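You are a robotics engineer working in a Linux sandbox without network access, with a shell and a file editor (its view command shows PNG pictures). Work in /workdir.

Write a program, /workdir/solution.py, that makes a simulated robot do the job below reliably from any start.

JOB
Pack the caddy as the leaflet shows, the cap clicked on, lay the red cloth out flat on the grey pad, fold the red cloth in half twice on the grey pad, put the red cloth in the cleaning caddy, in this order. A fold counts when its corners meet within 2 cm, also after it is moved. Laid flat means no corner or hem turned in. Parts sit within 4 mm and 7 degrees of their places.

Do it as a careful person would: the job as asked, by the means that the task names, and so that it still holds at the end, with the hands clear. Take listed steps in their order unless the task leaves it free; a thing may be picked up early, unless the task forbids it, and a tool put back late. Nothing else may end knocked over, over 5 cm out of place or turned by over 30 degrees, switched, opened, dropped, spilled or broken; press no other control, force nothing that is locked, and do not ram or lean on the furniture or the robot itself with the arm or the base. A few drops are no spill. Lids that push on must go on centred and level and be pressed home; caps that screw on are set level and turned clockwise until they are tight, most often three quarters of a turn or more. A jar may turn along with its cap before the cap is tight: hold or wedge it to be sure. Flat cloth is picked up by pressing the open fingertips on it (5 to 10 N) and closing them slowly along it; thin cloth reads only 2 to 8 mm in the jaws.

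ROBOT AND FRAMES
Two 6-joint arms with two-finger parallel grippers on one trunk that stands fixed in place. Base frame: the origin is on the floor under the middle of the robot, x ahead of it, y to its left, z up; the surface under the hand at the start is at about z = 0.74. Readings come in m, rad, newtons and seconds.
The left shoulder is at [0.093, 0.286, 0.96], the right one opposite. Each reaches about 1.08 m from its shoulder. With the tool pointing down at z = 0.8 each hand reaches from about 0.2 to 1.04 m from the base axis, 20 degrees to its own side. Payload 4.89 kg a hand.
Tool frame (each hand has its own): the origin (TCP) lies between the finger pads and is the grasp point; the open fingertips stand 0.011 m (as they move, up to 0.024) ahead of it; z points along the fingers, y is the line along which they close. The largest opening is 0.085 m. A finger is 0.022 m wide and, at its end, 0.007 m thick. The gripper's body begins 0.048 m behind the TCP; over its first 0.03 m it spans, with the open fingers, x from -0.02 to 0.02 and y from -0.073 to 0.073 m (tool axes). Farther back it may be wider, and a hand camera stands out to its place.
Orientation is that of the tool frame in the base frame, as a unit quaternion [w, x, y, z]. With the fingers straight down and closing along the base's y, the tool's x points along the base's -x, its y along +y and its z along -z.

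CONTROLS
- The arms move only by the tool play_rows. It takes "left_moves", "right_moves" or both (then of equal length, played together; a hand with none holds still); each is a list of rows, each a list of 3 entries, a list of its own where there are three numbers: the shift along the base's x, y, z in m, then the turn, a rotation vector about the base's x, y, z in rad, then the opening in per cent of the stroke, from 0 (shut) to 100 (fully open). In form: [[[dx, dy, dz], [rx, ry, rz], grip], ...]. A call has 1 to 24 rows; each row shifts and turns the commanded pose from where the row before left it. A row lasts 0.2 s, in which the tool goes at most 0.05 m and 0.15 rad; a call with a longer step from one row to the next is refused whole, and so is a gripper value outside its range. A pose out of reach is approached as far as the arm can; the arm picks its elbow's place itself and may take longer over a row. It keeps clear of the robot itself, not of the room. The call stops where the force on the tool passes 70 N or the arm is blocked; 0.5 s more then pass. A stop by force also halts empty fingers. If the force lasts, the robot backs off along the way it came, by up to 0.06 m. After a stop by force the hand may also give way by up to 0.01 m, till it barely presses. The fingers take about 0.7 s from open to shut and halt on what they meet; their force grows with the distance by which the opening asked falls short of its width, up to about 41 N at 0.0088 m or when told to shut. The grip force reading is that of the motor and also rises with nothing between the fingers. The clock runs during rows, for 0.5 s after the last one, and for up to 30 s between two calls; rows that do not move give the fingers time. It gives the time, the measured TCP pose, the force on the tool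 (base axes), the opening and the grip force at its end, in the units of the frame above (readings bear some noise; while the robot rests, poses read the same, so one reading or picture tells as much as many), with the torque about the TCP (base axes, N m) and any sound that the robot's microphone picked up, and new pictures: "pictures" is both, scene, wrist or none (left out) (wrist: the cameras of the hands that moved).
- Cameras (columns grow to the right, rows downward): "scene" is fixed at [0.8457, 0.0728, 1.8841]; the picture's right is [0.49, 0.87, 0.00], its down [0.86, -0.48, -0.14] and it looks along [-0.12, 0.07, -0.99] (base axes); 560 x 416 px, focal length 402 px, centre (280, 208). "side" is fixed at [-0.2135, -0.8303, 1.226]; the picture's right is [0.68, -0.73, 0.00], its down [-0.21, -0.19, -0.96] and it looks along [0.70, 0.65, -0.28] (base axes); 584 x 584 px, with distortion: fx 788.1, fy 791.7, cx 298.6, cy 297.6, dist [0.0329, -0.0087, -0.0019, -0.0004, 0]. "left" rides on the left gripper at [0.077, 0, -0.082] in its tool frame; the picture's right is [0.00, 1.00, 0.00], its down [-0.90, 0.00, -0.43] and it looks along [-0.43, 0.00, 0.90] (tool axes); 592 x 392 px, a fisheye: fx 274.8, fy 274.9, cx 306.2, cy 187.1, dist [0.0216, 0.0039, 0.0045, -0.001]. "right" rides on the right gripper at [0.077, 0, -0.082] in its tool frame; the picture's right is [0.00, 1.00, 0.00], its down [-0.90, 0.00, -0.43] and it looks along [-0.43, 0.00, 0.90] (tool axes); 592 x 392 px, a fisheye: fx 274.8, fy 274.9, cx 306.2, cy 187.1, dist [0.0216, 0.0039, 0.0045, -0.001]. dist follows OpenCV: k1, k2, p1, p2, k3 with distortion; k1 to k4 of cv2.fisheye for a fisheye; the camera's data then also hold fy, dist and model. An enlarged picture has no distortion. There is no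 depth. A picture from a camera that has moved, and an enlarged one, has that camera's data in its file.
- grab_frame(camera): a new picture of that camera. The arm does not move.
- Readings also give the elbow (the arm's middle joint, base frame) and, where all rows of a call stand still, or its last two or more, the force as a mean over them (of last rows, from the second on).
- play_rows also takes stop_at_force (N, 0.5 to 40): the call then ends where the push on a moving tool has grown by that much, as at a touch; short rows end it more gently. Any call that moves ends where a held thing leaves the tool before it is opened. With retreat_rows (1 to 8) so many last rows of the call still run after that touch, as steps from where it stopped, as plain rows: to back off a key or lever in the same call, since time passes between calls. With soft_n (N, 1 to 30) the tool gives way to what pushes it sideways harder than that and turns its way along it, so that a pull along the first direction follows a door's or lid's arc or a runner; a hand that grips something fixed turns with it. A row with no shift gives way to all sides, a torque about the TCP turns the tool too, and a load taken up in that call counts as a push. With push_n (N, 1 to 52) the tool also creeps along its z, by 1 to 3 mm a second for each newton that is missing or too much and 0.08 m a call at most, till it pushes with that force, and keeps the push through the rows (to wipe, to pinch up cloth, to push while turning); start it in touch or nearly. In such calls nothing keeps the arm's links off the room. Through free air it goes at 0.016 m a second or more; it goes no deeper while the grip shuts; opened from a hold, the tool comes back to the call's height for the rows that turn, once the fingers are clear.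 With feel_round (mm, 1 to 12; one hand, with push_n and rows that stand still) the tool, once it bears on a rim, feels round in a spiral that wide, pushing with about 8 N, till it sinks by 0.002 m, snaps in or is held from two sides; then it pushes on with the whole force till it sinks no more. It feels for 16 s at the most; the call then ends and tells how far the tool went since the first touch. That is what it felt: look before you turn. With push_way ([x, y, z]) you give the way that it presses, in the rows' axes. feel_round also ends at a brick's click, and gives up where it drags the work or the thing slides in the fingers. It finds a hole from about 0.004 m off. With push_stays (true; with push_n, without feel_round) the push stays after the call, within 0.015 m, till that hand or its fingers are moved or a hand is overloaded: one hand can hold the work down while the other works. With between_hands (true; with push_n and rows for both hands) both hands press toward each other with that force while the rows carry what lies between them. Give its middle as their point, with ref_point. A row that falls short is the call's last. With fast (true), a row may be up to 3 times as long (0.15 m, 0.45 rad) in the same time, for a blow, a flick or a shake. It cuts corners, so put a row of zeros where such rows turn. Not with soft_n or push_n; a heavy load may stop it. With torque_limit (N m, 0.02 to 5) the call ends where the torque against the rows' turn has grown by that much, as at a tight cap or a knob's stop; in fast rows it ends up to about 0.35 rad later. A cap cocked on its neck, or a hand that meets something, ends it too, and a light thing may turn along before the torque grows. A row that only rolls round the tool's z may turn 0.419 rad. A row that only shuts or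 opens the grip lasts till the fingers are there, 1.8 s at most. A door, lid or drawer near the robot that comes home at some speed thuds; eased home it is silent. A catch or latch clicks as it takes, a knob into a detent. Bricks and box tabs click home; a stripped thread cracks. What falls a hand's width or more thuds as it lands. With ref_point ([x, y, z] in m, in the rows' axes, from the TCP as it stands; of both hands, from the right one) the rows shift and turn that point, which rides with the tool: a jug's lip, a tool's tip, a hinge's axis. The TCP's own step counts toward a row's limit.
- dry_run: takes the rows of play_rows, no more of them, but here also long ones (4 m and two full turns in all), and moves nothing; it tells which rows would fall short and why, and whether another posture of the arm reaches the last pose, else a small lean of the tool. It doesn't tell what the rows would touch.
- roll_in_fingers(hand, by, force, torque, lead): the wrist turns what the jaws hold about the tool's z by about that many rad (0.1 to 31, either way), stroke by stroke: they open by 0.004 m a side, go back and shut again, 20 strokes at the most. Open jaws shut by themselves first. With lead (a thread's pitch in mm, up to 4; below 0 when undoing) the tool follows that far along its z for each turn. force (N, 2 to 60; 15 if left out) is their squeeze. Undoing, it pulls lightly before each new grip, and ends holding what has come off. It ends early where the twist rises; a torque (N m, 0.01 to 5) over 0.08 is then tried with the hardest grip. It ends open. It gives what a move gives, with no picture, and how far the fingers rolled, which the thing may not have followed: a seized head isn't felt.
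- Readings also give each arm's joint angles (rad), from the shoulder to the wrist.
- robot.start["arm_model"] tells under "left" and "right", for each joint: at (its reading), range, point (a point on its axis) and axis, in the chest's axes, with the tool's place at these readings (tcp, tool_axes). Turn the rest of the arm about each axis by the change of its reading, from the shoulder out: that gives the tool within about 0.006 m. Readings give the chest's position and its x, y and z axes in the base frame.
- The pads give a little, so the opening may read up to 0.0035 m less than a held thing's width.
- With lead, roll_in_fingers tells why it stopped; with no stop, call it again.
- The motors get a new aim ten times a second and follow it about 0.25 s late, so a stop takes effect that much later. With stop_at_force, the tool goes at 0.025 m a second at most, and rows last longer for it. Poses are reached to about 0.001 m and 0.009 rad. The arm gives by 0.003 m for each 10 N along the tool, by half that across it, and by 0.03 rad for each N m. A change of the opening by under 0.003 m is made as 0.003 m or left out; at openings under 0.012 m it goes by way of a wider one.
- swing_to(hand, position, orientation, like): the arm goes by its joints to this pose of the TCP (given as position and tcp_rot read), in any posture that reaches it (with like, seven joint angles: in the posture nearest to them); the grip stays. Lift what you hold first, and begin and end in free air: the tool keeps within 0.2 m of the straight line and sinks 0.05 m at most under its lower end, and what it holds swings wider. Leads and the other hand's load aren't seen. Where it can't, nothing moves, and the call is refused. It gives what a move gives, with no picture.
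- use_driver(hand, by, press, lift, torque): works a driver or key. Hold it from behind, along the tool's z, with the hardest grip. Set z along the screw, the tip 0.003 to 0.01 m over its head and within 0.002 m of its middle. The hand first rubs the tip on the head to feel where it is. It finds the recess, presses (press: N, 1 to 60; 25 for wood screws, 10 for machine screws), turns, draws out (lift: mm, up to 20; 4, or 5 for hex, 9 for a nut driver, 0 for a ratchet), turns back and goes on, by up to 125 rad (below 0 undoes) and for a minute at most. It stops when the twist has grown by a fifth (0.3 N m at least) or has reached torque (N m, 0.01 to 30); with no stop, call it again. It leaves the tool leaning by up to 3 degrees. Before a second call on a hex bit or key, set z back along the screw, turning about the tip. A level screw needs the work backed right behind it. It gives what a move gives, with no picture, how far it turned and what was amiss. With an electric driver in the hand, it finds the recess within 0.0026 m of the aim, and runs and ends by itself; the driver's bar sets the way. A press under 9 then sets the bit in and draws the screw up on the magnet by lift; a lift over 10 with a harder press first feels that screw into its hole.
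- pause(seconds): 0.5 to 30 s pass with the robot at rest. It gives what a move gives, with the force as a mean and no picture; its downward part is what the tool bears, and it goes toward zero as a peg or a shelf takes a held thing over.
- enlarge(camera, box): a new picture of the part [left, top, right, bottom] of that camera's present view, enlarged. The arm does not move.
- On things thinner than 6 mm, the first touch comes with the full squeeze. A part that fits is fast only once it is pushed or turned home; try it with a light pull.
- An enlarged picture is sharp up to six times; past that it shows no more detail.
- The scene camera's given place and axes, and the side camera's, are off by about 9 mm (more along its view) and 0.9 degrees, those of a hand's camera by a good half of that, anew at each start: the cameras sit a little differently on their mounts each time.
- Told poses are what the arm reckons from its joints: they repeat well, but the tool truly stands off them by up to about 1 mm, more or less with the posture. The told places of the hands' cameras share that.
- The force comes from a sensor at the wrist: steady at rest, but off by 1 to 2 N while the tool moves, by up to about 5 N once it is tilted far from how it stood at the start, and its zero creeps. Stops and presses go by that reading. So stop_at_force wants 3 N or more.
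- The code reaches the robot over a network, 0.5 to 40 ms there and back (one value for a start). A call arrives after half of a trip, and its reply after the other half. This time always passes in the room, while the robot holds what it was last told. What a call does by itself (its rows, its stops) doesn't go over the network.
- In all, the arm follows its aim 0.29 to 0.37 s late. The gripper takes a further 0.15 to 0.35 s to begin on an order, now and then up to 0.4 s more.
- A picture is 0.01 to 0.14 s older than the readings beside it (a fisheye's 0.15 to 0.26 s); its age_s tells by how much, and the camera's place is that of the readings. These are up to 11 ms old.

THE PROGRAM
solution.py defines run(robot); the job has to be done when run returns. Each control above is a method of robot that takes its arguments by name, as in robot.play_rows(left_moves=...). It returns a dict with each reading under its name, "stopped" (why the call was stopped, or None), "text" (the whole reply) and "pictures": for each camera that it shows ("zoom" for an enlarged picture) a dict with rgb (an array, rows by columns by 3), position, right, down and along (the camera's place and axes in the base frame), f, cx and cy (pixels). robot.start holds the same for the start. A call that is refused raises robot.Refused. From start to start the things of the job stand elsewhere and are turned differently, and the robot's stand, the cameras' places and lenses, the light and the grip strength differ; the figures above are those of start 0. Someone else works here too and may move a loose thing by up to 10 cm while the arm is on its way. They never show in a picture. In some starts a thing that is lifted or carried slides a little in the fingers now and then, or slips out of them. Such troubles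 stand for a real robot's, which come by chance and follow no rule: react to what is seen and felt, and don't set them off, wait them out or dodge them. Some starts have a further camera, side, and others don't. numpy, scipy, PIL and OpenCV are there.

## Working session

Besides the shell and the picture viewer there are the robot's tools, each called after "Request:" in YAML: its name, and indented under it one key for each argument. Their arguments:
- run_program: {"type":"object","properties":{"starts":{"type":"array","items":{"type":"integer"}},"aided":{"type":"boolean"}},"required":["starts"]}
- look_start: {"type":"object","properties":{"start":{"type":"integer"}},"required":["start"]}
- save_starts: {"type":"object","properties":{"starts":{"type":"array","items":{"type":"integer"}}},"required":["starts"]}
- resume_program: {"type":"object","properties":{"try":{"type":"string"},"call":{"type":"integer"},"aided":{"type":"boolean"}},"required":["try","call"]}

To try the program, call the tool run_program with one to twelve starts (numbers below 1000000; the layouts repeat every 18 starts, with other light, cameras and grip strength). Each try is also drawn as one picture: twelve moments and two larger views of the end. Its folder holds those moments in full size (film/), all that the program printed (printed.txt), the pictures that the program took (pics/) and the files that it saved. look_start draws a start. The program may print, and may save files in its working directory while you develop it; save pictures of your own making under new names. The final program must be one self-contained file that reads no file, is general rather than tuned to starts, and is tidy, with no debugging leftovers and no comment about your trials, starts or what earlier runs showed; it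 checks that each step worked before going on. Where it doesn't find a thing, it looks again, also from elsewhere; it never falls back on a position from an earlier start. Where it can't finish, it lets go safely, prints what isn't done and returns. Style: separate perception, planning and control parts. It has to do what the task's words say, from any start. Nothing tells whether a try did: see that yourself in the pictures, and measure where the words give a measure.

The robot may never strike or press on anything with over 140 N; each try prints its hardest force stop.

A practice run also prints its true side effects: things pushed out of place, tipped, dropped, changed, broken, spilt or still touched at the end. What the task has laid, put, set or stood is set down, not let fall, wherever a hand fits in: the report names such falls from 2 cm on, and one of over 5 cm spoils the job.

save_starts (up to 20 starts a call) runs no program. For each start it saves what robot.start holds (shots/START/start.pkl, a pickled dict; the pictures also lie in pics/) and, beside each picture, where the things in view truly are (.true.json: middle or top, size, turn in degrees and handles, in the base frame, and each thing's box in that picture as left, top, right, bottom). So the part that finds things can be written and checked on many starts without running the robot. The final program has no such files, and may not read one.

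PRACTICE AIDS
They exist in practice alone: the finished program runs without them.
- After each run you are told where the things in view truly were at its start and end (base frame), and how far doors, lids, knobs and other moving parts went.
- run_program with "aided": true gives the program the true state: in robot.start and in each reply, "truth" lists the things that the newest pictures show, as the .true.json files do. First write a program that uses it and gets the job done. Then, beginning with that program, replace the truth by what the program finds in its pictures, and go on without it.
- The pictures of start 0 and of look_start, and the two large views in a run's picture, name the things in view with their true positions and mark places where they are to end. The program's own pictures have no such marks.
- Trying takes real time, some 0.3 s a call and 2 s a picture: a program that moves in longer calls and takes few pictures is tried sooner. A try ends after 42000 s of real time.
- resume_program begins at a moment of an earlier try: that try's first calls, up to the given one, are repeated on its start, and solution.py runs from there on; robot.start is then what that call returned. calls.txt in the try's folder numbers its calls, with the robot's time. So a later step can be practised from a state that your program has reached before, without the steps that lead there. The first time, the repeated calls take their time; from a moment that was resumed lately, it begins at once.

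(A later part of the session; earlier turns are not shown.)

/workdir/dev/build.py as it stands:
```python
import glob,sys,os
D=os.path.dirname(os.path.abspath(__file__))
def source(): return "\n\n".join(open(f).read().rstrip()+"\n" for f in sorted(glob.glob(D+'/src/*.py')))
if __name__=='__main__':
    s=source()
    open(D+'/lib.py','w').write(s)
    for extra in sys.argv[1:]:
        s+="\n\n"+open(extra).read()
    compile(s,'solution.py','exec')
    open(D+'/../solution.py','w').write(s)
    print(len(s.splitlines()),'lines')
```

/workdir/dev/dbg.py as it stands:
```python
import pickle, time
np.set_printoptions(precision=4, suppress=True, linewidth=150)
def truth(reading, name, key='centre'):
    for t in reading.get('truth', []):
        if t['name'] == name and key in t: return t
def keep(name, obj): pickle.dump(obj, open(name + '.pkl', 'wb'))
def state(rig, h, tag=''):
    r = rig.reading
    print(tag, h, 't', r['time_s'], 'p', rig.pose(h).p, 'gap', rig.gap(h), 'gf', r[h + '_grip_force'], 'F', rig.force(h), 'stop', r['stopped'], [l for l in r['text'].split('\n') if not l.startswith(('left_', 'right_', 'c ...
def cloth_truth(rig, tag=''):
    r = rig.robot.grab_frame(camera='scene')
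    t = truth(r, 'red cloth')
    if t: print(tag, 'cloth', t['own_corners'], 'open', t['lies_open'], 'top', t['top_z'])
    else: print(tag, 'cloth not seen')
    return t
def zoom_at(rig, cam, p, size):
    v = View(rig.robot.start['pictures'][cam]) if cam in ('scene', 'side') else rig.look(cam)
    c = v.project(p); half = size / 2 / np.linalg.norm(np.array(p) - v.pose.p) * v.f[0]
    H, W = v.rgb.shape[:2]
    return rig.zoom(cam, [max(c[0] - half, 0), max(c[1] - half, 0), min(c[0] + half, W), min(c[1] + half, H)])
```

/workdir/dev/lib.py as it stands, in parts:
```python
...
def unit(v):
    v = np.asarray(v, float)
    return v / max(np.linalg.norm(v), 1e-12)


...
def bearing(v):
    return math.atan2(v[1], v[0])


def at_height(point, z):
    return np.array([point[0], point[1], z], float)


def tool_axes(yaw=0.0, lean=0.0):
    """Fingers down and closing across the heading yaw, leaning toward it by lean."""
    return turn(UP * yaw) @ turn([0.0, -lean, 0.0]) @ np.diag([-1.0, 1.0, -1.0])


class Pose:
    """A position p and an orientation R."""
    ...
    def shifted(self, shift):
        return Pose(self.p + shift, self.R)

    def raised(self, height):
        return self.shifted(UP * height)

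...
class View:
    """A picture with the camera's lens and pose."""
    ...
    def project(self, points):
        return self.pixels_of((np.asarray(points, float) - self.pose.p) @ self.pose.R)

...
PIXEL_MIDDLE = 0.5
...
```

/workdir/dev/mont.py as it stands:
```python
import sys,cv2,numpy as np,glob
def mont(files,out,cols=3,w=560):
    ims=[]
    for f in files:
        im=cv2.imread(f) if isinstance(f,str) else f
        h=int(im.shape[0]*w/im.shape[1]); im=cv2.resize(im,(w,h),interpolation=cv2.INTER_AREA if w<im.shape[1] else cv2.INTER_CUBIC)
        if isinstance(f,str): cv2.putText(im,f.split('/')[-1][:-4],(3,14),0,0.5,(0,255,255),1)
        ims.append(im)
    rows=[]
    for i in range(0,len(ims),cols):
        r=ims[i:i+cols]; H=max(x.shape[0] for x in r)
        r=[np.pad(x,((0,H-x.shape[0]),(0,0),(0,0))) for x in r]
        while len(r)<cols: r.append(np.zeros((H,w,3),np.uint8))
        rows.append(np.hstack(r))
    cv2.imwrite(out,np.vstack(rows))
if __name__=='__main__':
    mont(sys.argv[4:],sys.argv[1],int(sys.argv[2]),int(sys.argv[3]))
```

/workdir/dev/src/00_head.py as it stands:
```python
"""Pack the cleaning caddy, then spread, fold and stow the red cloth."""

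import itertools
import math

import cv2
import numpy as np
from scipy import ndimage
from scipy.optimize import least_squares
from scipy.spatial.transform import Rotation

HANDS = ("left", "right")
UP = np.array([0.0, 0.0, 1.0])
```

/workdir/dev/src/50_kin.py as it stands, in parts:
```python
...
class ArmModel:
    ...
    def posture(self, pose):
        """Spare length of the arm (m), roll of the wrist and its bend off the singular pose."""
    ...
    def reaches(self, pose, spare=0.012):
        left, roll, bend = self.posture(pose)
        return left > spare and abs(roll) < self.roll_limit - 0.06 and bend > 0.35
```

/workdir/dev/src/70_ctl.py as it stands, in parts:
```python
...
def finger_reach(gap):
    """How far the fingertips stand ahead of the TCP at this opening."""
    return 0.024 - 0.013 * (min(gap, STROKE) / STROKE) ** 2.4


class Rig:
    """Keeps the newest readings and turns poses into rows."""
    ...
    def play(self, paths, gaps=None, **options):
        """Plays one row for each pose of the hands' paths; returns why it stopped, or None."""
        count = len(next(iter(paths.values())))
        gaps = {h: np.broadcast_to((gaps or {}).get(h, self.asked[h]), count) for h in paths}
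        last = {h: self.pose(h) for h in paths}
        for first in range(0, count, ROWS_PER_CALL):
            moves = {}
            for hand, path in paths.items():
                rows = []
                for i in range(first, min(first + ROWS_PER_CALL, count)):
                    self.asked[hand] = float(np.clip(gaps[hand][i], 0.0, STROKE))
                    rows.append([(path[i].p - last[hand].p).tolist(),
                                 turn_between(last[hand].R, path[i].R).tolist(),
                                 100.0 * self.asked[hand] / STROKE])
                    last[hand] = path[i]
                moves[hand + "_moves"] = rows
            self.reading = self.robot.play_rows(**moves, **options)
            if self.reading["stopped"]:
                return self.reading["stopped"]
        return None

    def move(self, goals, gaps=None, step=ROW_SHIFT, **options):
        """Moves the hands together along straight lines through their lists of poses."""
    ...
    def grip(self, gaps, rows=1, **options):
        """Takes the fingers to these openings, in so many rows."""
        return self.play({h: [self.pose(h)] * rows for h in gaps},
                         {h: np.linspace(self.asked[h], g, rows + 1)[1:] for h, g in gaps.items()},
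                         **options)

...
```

```bash
cd /workdir; R=$(ls -d runs/* | tail -1); head -8 $R/printed.txt; python3 dev/mont.py v/a.png 4 440 $R/pics/*_zoom.png $(ls $R/pics/*_right.png | tail -3)
```

```text
 left t 3.2 p [0.735  0.2013 0.8   ] gap 0.0352 gf 0.0 F [ 0.7  0.1 -0.1] stop None []
touch left t 5.6 p [0.7352 0.2014 0.7649] gap 0.0352 gf 0.4 F [-0.1  0.6  1.8] stop stopped in row 5 (left hand): the force on the tool changed by as much as was asked; the commanded pose now lies on the row's line, as far along as the tool got ["stopped in row 5 (left hand): the force on the tool changed by as much as was asked; the commanded pose now lies on the row's line, as far along as the tool got"]
press left t 6.9 p [0.7353 0.2015 0.7647] gap 0.0356 gf 0.1 F [-1.   0.   5.8] stop None []
shut left t 11.7 p [0.7358 0.2012 0.7662] gap 0.0097 gf 30.6 F [ 0.  -1.2  6.7] stop None []
rest left t 12.7 p [0.7358 0.2012 0.7662] gap 0.0097 gf 30.9 F [ 0.  -1.8  6.8] stop None []
lift left t 14.2 p [0.7356 0.2017 0.8132] gap 0.0092 gf 30.9 F [0.3 0.1 0. ] stop None []
 cloth [[0.748, 0.247, 0.769], [0.814, 0.225, 0.745], [0.718, 0.037, 0.746], [0.711, 0.223, 0.741]] open 0.26 top 0.836
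lift left t 18.1 p [0.6995 0.0508 1.2198] gap 0.0092 gf 30.8 F [ 0.4  0.2 -0.4] stop None []
```

View /workdir/v/a.png

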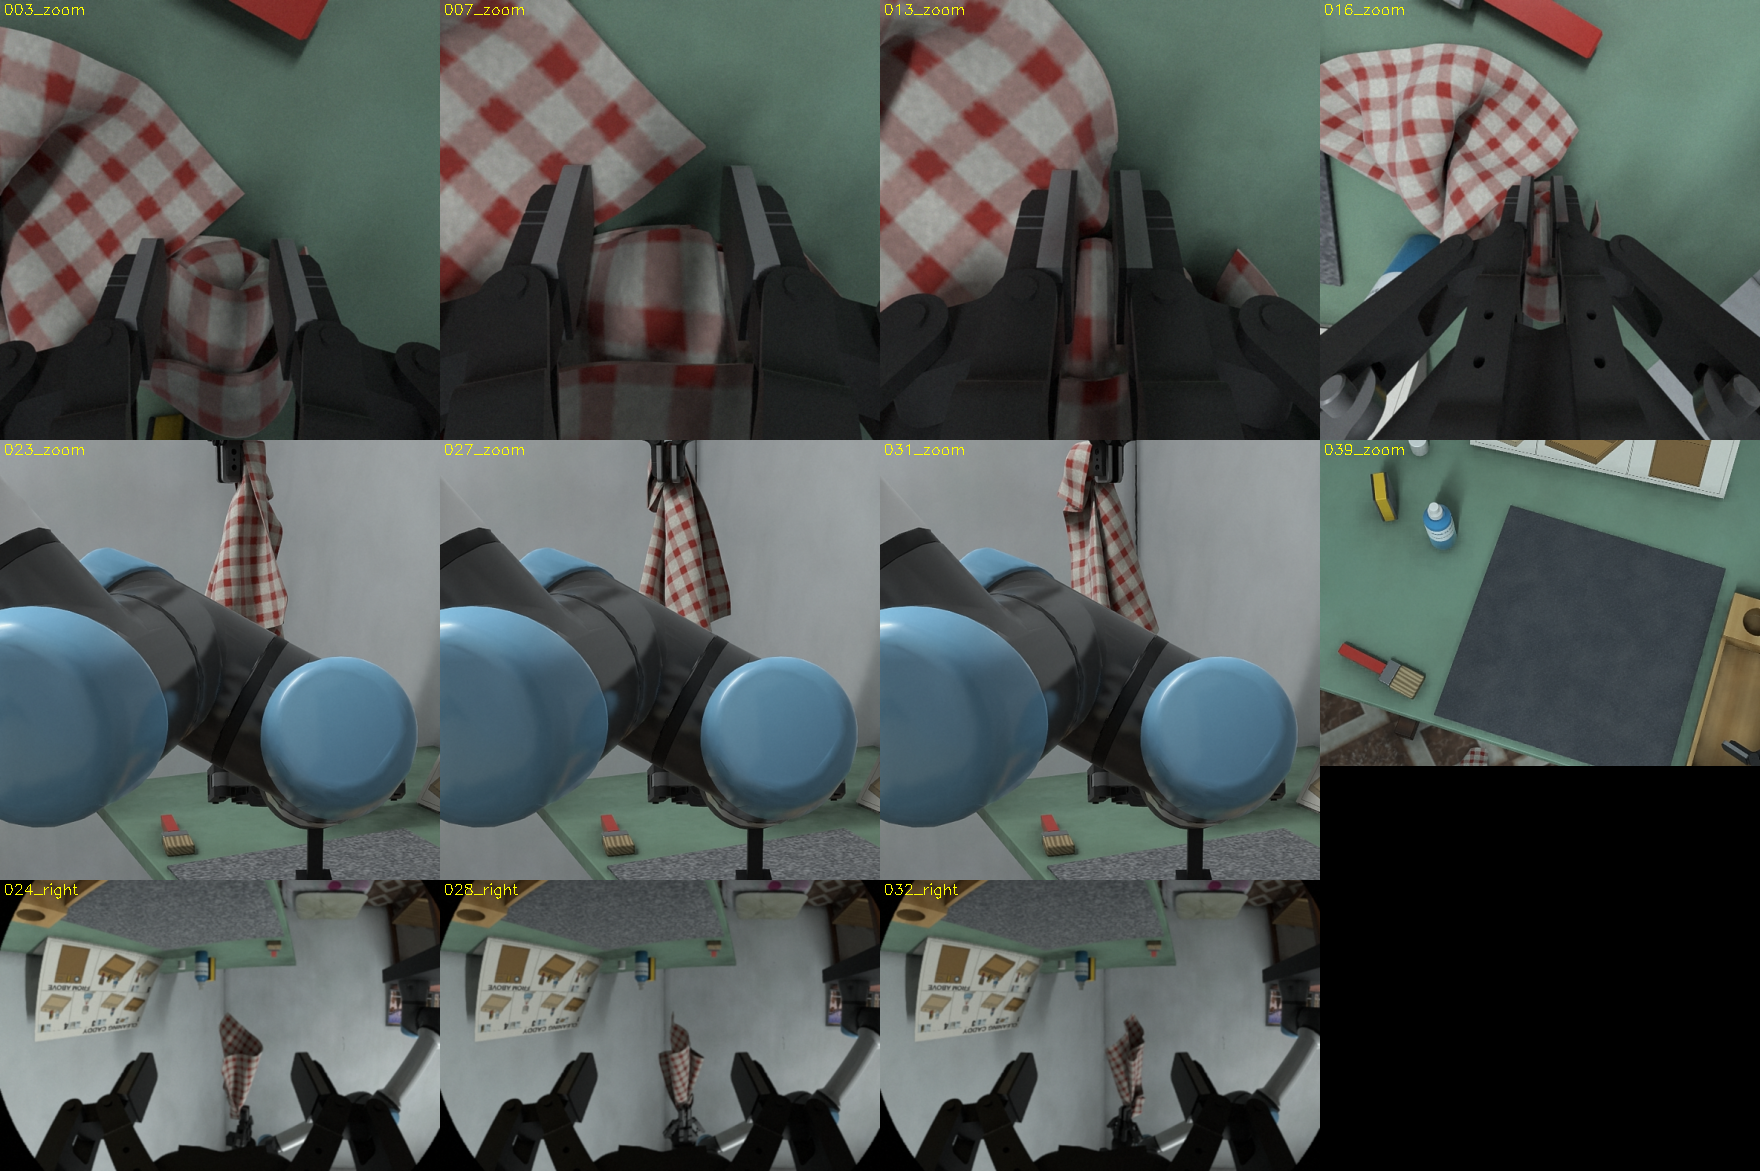

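```bash
cd /workdir/dev; cat >> src/50_kin.py <<'EOF'

    def outward(self, point):
        """The heading in which the hand points when the arm stretches to this point."""
        away = np.asarray(point)[:2] - self.base[:2]
        return bearing(away) - 0.5 * math.asin(self.offset / np.linalg.norm(away))

    def easy_pose(self, point, yaw=None, least=0.0, spare=0.02):
        """The most upright pose at this point that the arm reaches."""
        yaw = self.outward(point) if yaw is None else yaw
        for lean in np.arange(least, 1.45, 0.03):
            pose = Pose(point, tool_axes(yaw, lean))
            if self.reaches(pose, spare):
                return pose
        return None
EOF
python3 - <<'EOF'
s=open('src/70_ctl.py').read()
s=s.replace('''        last = {h: self.pose(h) for h in paths}
''','''        last = {h: self.pose(h) for h in paths}
        for hand, path in paths.items():
            if not all(self.arms[hand].reaches(pose, 0.002) for pose in path):
                raise Trouble("the %s hand cannot reach along its path" % hand)
''')
open('src/70_ctl.py','w').write(s)
open('src/00_head.py','a').write('''

class Trouble(Exception):
    """A step cannot go on as planned."""
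''')
EOF
cat > x_cloth.py <<'EOF'
def pinch_pose(rig, h, p, axis, gap):
    """p on the surface; axis = closing direction angle"""
    arm = rig.arms[h]; best = None
    for lean in np.arange(0, 0.6, 0.03):
        for yaw in (axis + math.pi / 2, axis - math.pi / 2):
            for sg in (1, -1):
                R = tool_axes(yaw, sg * lean)
                tip = R @ np.array([0.008 * sg * min(lean / 0.2, 1), 0, finger_reach(gap)])
                pose = Pose(p - tip, R)
                if arm.reaches(pose, 0.015) and arm.reaches(pose.raised(0.06), 0.008):
                    c = abs(arm.posture(pose)[1])
                    if best is None or c < best[0]: best = (c, pose)
        if best: return best[1]
def pinch(rig, jobs, gap=0.03, press=7, rows=3):
    poses = {h: pinch_pose(rig, h, np.array(p), a, gap) for h, (p, a) in jobs.items()}
    rig.move({h: [q.raised(0.06), q.raised(0.006)] for h, q in poses.items()}, {h: gap for h in poses})
    rig.grip({h: gap for h in poses}, rows=4, push_n=press)
    for h in poses: state(rig, h, 'press')
    rig.grip({h: 0.0 for h in poses}, rows=rows, push_n=press)
    rig.move({h: rig.pose(h).raised(0.03) for h in poses}, step=0.015)
    for h in poses: state(rig, h, 'pinched')
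def go(rig, pts, step=0.035, yaws=None, **kw):
    return rig.move({h: [rig.arms[h].easy_pose(np.array(p), (yaws or {}).get(h)) for p in ps] for h, ps in pts.items()}, step=step, **kw)
def save_view(name, v):
    keep(name, dict(rgb=v.rgb, f=v.f[0], fy=v.f[1], cx=v.centre[0] + PIXEL_MIDDLE, cy=v.centre[1] + PIXEL_MIDDLE, position=v.told.p, right=v.told.R[:, 0], down=v.told.R[:, 1], along=v.told.R[:, 2], dist=v.dist, model='fisheye' if v.fisheye else ''))
def scene_shot(rig, p, size=0.55, tag=''):
    v = View(rig.robot.start['pictures']['scene'])
    c = v.project(p); half = size / 2 / np.linalg.norm(np.array(p) - v.pose.p) * v.f[0]
    r = rig.robot.enlarge(camera='scene', box=[int(max(c[0] - half * 1.34, 0)), int(max(c[1] - half, 0)), int(min(c[0] + half * 1.34, 560)), int(min(c[1] + half, 416))])
    t = truth(r, 'red cloth') or truth(rig.robot.grab_frame(camera='scene'), 'red cloth')
    if t: print(tag, 'cloth', t['own_corners'], 'open', t['lies_open'], 'top', t['top_z'])
    return t
EOF
cat > e3.py <<'EOF'
def run(robot):
    t0=time.time()
    rig=Rig(robot)
    t=truth(robot.start,'red cloth'); pad=np.array(truth(robot.start,'grey pad','top')['top']); px,py,pz=pad
    scene_shot(rig,t['centre'],0.3)
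    cs=np.array(t['corners']); tip=cs[np.argmin(cs[:,1])]; d=unit(at_height(np.array(t['centre'])-tip,0))
    p=at_height(tip+0.025*d,0.748)
    pinch(rig,{'left':(p,bearing(d)+math.pi/2)})
    go(rig,{'left':[at_height(p,0.95),[px-0.04,py,1.10],[px-0.04,py-0.13,1.10],[px-0.04,py+0.17,0.79]]})
    state(rig,'left')
    t=scene_shot(rig,pad,tag='tail')
    oc=np.array(t['own_corners']); k=np.argmin(oc[:,1]); d=unit(at_height(np.array(t['centre'])-oc[k],0))
    pinch(rig,{'right':(at_height(oc[k]+0.022*d,pz+0.002),bearing(d)+math.pi/2)})
    L,R=rig.pose('left').p,rig.pose('right').p; D=np.linalg.norm((L-R)[:2]); print('D',D,k)
    go(rig,{'left':[[px,py+D/2-0.02,1.03]],'right':[[px,py-D/2+0.02,1.03]]})
    rig.move({'left':rig.pose('left').shifted([0,0.07,0]),'right':rig.pose('right').shifted([0,-0.07,0])},stop_at_force=4,step=0.01)
    state(rig,'left');state(rig,'right')
    L,R=rig.pose('left').p,rig.pose('right').p; D=np.linalg.norm((L-R)[:2])-0.01; print('D',D)
    zoom_at(rig,'side',(L+R)/2-UP*0.12,0.6)
    go(rig,{h:[[px+0.10,py+s*D/2,1.02],[px-0.12,py+s*D/2,0.785]] for h,s in (('left',1),('right',-1))})
    rig.grip({'left':0.035,'right':0.035})
    rig.move({h:[rig.pose(h).raised(0.06),Pose([0.5,s*0.4,0.98],tool_axes())] for h,s in (('left',1),('right',-1))})
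    t=scene_shot(rig,pad,0.45,tag='laid')
    print(time.time()-t0)
EOF
python3 build.py dbg.py x_cloth.py e3.py
```

```text
388 lines
```

Request:
run_program:
  starts: [0,3,4,9]
  aided: true

```text
start 0: the program ran to its end; ended at 42 s after 19 calls; force stops 0; side effects: none; picture: runs/005_start0/film.png
truly, at the start (base frame, m): mister bottle middle [0.941, 0.324, 0.803], turned 94.0 degrees; felt eraser middle [1.09, 0.382, 0.782], turned -89.0 degrees; dusting brush middle [0.65, 0.346, 0.748], turned 19.0 degrees; mister cap middle [0.953, 0.391, 0.756], turned -151.0 degrees; red cloth middle [0.791, 0.266, 0.763], its own corners [[0.757, 0.362, 0.745], [0.829, 0.303, 0.746], [0.745, 0.141, 0.745], [0.738, 0.3, 0.745]], 21% lying open; grey pad top [0.78, 0.015, 0.744], turned -90.0 degrees; cleaning caddy top [0.739, -0.295, 0.746], turned -90.0 degrees; cleaning caddy middle [0.77, -0.295, 0.761], turned -90.0 degrees
truly, at the end (base frame, m): mister bottle middle [0.941, 0.324, 0.803], turned 94.0 degrees; felt eraser middle [1.09, 0.382, 0.782], turned -89.0 degrees; dusting brush middle [0.65, 0.346, 0.748], turned 19.0 degrees; mister cap middle [0.953, 0.391, 0.756], turned -151.0 degrees; red cloth middle [0.705, 0.063, 0.752], its own corners [[0.884, 0.033, 0.745], [0.669, -0.091, 0.783], [0.708, 0.159, 0.756], [0.671, 0.086, 0.745]], 49% lying open; grey pad top [0.78, 0.015, 0.744], turned -90.0 degrees; cleaning caddy top [0.739, -0.295, 0.746], turned -90.0 degrees; cleaning caddy middle [0.77, -0.295, 0.761], turned -90.0 degrees
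 cloth [[0.757, 0.362, 0.745], [0.829, 0.303, 0.746], [0.745, 0.141, 0.745], [0.738, 0.3, 0.745]] open 0.21 top 0.805
press left t 5.0 p [0.7852 0.1456 0.77  ] gap 0.0303 gf 1.6 F [-1.5  1.7  9.4] stop None []
pinched left t 8.4 p [0.7846 0.146  0.7972] gap 0.0036 gf 32.5 F [ 0.3  0.6 -0.8] stop None []
 left t 16.3 p [0.7404 0.1853 0.791 ] gap 0.0036 gf 32.5 F [-0.1  0.1  0. ] stop None []
tail cloth [[0.73, -0.035, 0.745], [0.728, -0.022, 0.75], [0.758, 0.146, 0.761], [0.743, 0.069, 0.761]] open 0.26 top 0.79
press right t 21.3 p [ 0.7287 -0.013   0.7706] gap 0.0303 gf 0.7 F [-1.6 -1.   6.8] stop None []
pinched right t 29.4 p [ 0.7289 -0.0134  0.7968] gap 0.0021 gf 13.9 F [-0.5  0.2 -0.2] stop None []
D 0.1991265929000946 0
 left t 34.7 p [0.7804 0.1313 1.0308] gap 0.0036 gf 33.4 F [ 1.  -1.8  1. ] stop stopped in row 6 (right hand): the force on the tool changed by as much as was asked; the commanded pose now lies on the row's line, as far along as the tool got ["stopped in row 6 (right hand): the force on the tool changed by as much as was asked; the commanded pose now lies on the row's line, as far along as the tool got"]
 right t 34.7 p [ 0.78   -0.1023  1.03  ] gap 0.0021 gf 13.4 F [-0.7  2.9 -0.1] stop stopped in row 6 (right hand): the force on the tool changed by as much as was asked; the commanded pose now lies on the row's line, as far along as the tool got ["stopped in row 6 (right hand): the force on the tool changed by as much as was asked; the commanded pose now lies on the row's line, as far along as the tool got"]
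D 0.22360034246550237
laid cloth [[0.884, 0.033, 0.745], [0.669, -0.091, 0.783], [0.708, 0.159, 0.756], [0.671, 0.086, 0.745]] open 0.49 top 0.783
374.0312466621399

start 3: the program ran to its end; ended at 41 s after 19 calls; force stops 0; side effects: none; picture: runs/005_start3/film.png
truly, at the start (base frame, m): mister bottle middle [0.936, 0.342, 0.803], turned -80.0 degrees; felt eraser middle [0.865, 0.233, 0.782], turned -20.0 degrees; dusting brush middle [0.635, 0.234, 0.748], turned 0.0 degrees; mister cap middle [0.938, 0.273, 0.756], turned 91.0 degrees; red cloth middle [0.752, 0.245, 0.761], its own corners [[0.73, 0.343, 0.741], [0.803, 0.286, 0.745], [0.703, 0.123, 0.745], [0.709, 0.281, 0.741]], 24% lying open; grey pad top [0.78, -0.035, 0.744], turned -90.0 degrees; cleaning caddy top [0.739, -0.345, 0.746], turned -90.0 degrees
truly, at the end (base frame, m): mister bottle middle [0.936, 0.342, 0.803], turned -80.0 degrees; felt eraser middle [0.865, 0.233, 0.782], turned -20.0 degrees; dusting brush middle [0.635, 0.234, 0.748], turned 0.0 degrees; mister cap middle [0.938, 0.273, 0.756], turned 91.0 degrees; red cloth middle [0.696, -0.026, 0.749], its own corners [[0.637, -0.208, 0.745], [0.793, -0.045, 0.752], [0.701, 0.12, 0.773], [0.8, 0.0, 0.748]], 47% lying open; grey pad top [0.78, -0.035, 0.744], turned -90.0 degrees; cleaning caddy top [0.739, -0.345, 0.746], turned -90.0 degrees; cleaning caddy middle [0.77, -0.345, 0.761], turned -90.0 degrees
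 cloth [[0.73, 0.343, 0.741], [0.803, 0.286, 0.745], [0.703, 0.123, 0.745], [0.709, 0.281, 0.741]] open 0.24 top 0.804
press left t 4.9 p [0.7412 0.1229 0.7701] gap 0.0308 gf 0.8 F [-1.4  0.1  7.8] stop None []
pinched left t 12.9 p [0.7409 0.1239 0.7973] gap 0.0023 gf 8.8 F [ 0.1 -0.3  0. ] stop None []
 left t 21.1 p [0.7396 0.1354 0.7913] gap 0.0023 gf 9.0 F [ 0.5 -0.7  0.1] stop None []
tail cloth [[0.688, -0.16, 0.745], [0.683, 0.0, 0.745], [0.79, 0.128, 0.745], [0.701, 0.043, 0.745]] open 0.32 top 0.789
press right t 25.7 p [ 0.6905 -0.1382  0.7685] gap 0.0299 gf 1.5 F [-2.3 -1.  10.4] stop None []
pinched right t 28.9 p [ 0.6894 -0.1388  0.7951] gap 0.0021 gf 19.2 F [ 0.3 -0.2 -0.8] stop None []
D 0.2785426538252266 0
 left t 33.7 p [0.7799 0.1182 1.0311] gap 0.0023 gf 10.1 F [ 0.5 -3.1 -0.6] stop stopped in row 6 (left hand): the force on the tool changed by as much as was asked; the commanded pose now lies on the row's line, as far along as the tool got ["stopped in row 6 (left hand): the force on the tool changed by as much as was asked; the commanded pose now lies on the row's line, as far along as the tool got"]
 right t 33.7 p [ 0.7805 -0.1876  1.0305] gap 0.0021 gf 29.1 F [-0.4  2.7 -0.6] stop stopped in row 6 (left hand): the force on the tool changed by as much as was asked; the commanded pose now lies on the row's line, as far along as the tool got ["stopped in row 6 (left hand): the force on the tool changed by as much as was asked; the commanded pose now lies on the row's line, as far along as the tool got"]
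D 0.2958005886194465
laid cloth [[0.637, -0.208, 0.745], [0.793, -0.045, 0.752], [0.701, 0.12, 0.773], [0.8, 0.0, 0.748]] open 0.47 top 0.782
342.828905582428

start 4: the program ran to its end; ended at 47 s after 19 calls; force stops 0; side effects: none; picture: runs/005_start4/film.png
truly, at the start (base frame, m): mister bottle middle [0.999, 0.258, 0.803], turned 115.0 degrees; felt eraser middle [0.88, 0.371, 0.782], turned 124.0 degrees; dusting brush middle [0.647, 0.316, 0.748], turned 2.0 degrees; mister cap middle [0.874, 0.462, 0.756], turned 97.0 degrees; red cloth middle [0.792, 0.27, 0.763], its own corners [[0.771, 0.365, 0.745], [0.838, 0.308, 0.743], [0.728, 0.152, 0.745], [0.765, 0.315, 0.785]], 16% lying open; grey pad top [0.78, 0.015, 0.744], turned -90.0 degrees; cleaning caddy top [0.739, -0.295, 0.746], turned -90.0 degrees; cleaning caddy middle [0.77, -0.295, 0.761], turned -90.0 degrees
truly, at the end (base frame, m): mister bottle middle [0.999, 0.258, 0.803], turned 115.0 degrees; felt eraser middle [0.88, 0.371, 0.782], turned 124.0 degrees; dusting brush middle [0.647, 0.316, 0.748], turned 2.0 degrees; mister cap middle [0.874, 0.462, 0.756], turned 97.0 degrees; red cloth middle [0.687, 0.03, 0.751], its own corners [[0.632, -0.157, 0.75], [0.82, 0.004, 0.753], [0.63, 0.189, 0.745], [0.789, 0.07, 0.745]], 44% lying open; grey pad top [0.78, 0.015, 0.744], turned -90.0 degrees; cleaning caddy top [0.739, -0.295, 0.746], turned -90.0 degrees; cleaning caddy middle [0.77, -0.295, 0.761], turned -90.0 degrees
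 cloth [[0.771, 0.365, 0.745], [0.838, 0.308, 0.743], [0.728, 0.152, 0.745], [0.765, 0.315, 0.785]] open 0.16 top 0.815
press left t 4.5 p [0.7682 0.1534 0.7693] gap 0.0308 gf 1.0 F [-0.8 -0.1  6.9] stop None []
pinched left t 12.6 p [0.768  0.1541 0.7968] gap 0.0036 gf 7.6 F [ 0.1  0.  -0.1] stop None []
 left t 20.3 p [0.74   0.1748 0.8383] gap 0.0036 gf 7.3 F [ 0.5 -0.4  0.5] stop None []
tail cloth [[0.795, -0.059, 0.745], [0.741, 0.012, 0.745], [0.711, 0.204, 0.783], [0.767, 0.182, 0.745]] open 0.29 top 0.846
press right t 25.4 p [ 0.7922 -0.0375  0.7698] gap 0.03 gf 0.9 F [-2.1 -0.2  8.6] stop None []
pinched right t 33.4 p [ 0.792  -0.0376  0.7959] gap 0.0023 gf 6.9 F [ 0.2 -0.1 -1.6] stop None []
D 0.21843095018792552 0
 left t 39.2 p [0.7795 0.1573 1.0293] gap 0.0036 gf 23.7 F [ 0.3 -3.3  0.2] stop stopped in row 8 (left hand): the force on the tool changed by as much as was asked; the commanded pose now lies on the row's line, as far along as the tool got ["stopped in row 8 (left hand): the force on the tool changed by as much as was asked; the commanded pose now lies on the row's line, as far along as the tool got"]
 right t 39.2 p [ 0.7792 -0.1276  1.0303] gap 0.0023 gf 7.2 F [-0.1  3.3  0.1] stop stopped in row 8 (left hand): the force on the tool changed by as much as was asked; the commanded pose now lies on the row's line, as far along as the tool got ["stopped in row 8 (left hand): the force on the tool changed by as much as was asked; the commanded pose now lies on the row's line, as far along as the tool got"]
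D 0.27490015795011413
laid cloth [[0.632, -0.157, 0.75], [0.82, 0.004, 0.753], [0.63, 0.189, 0.745], [0.789, 0.07, 0.745]] open 0.44 top 0.785
406.9250771999359

start 9: the program ran to its end; ended at 48 s after 19 calls; force stops 0; side effects: none; picture: runs/005_start9/film.png
truly, at the start (base frame, m): mister bottle middle [0.864, 0.343, 0.803], turned -60.0 degrees; felt eraser middle [0.842, 0.197, 0.782], turned 113.0 degrees; dusting brush middle [0.662, 0.276, 0.748], turned -7.0 degrees; mister cap middle [1.002, 0.327, 0.756], turned -127.0 degrees; red cloth middle [0.768, 0.305, 0.764], its own corners [[0.742, 0.409, 0.749], [0.796, 0.337, 0.746], [0.712, 0.2, 0.741], [0.725, 0.36, 0.756]], 24% lying open; grey pad top [0.78, -0.035, 0.744], turned -90.0 degrees; cleaning caddy top [0.739, -0.345, 0.746], turned -90.0 degrees; cleaning caddy middle [0.77, -0.345, 0.761], turned -90.0 degrees
truly, at the end (base frame, m): mister bottle middle [0.864, 0.343, 0.803], turned -60.0 degrees; felt eraser middle [0.842, 0.197, 0.782], turned 113.0 degrees; dusting brush middle [0.662, 0.276, 0.748], turned -7.0 degrees; mister cap middle [1.002, 0.327, 0.756], turned -127.0 degrees; red cloth middle [0.709, -0.009, 0.746], its own corners [[0.652, -0.222, 0.742], [0.798, -0.015, 0.747], [0.658, 0.193, 0.741], [0.814, 0.01, 0.757]], 56% lying open; grey pad top [0.78, -0.035, 0.744], turned -90.0 degrees; cleaning caddy top [0.739, -0.349, 0.746], turned -89.0 degrees; cleaning caddy middle [0.77, -0.348, 0.761], turned -89.0 degrees
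 cloth [[0.742, 0.409, 0.749], [0.796, 0.337, 0.746], [0.712, 0.2, 0.741], [0.725, 0.36, 0.756]] open 0.24 top 0.806
press left t 4.7 p [0.7465 0.1914 0.7714] gap 0.0304 gf 0.1 F [ 0.4 -0.1  0.3] stop None []
pinched left t 13.2 p [0.7462 0.1914 0.7931] gap 0.0023 gf 9.2 F [ 1.   0.1 -0.7] stop None []
 left t 22.0 p [0.74   0.1354 0.7914] gap 0.0023 gf 9.6 F [-0.2 -0.5  0.1] stop None []
tail cloth [[0.726, -0.195, 0.745], [0.743, -0.097, 0.745], [0.681, 0.139, 0.746], [0.745, -0.017, 0.745]] open 0.4 top 0.782
press right t 26.9 p [ 0.7291 -0.1735  0.7687] gap 0.0308 gf 1.6 F [-1.8 -1.4 11.2] stop None []
pinched right t 35.1 p [ 0.7286 -0.174   0.7969] gap 0.0023 gf 3.0 F [ 0.1 -0.2 -0.5] stop None []
D 0.3096954148837209 0
 left t 40.4 p [0.7804 0.1419 1.0297] gap 0.0023 gf 20.8 F [ 1.1 -2.1 -0.1] stop stopped in row 7 (right hand): the force on the tool changed by as much as was asked; the commanded pose now lies on the row's line, as far along as the tool got ["stopped in row 7 (right hand): the force on the tool changed by as much as was asked; the commanded pose now lies on the row's line, as far along as the tool got"]
 right t 40.4 p [ 0.7798 -0.211   1.0305] gap 0.0023 gf 3.8 F [0.  1.7 0.3] stop stopped in row 7 (right hand): the force on the tool changed by as much as was asked; the commanded pose now lies on the row's line, as far along as the tool got ["stopped in row 7 (right hand): the force on the tool changed by as much as was asked; the commanded pose now lies on the row's line, as far along as the tool got"]
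D 0.3429005100591383
laid cloth [[0.652, -0.222, 0.742], [0.798, -0.015, 0.747], [0.658, 0.193, 0.741], [0.814, 0.01, 0.757]] open 0.56 top 0.759
397.00815176963806
```

```bash
cd /workdir; F=""; for R in $(ls -d runs/* | tail -4); do F="$F $(ls $R/pics/*_zoom.png)"; done; python3 dev/mont.py v/a.png 4 460 $F
```

```text
(no output)
```

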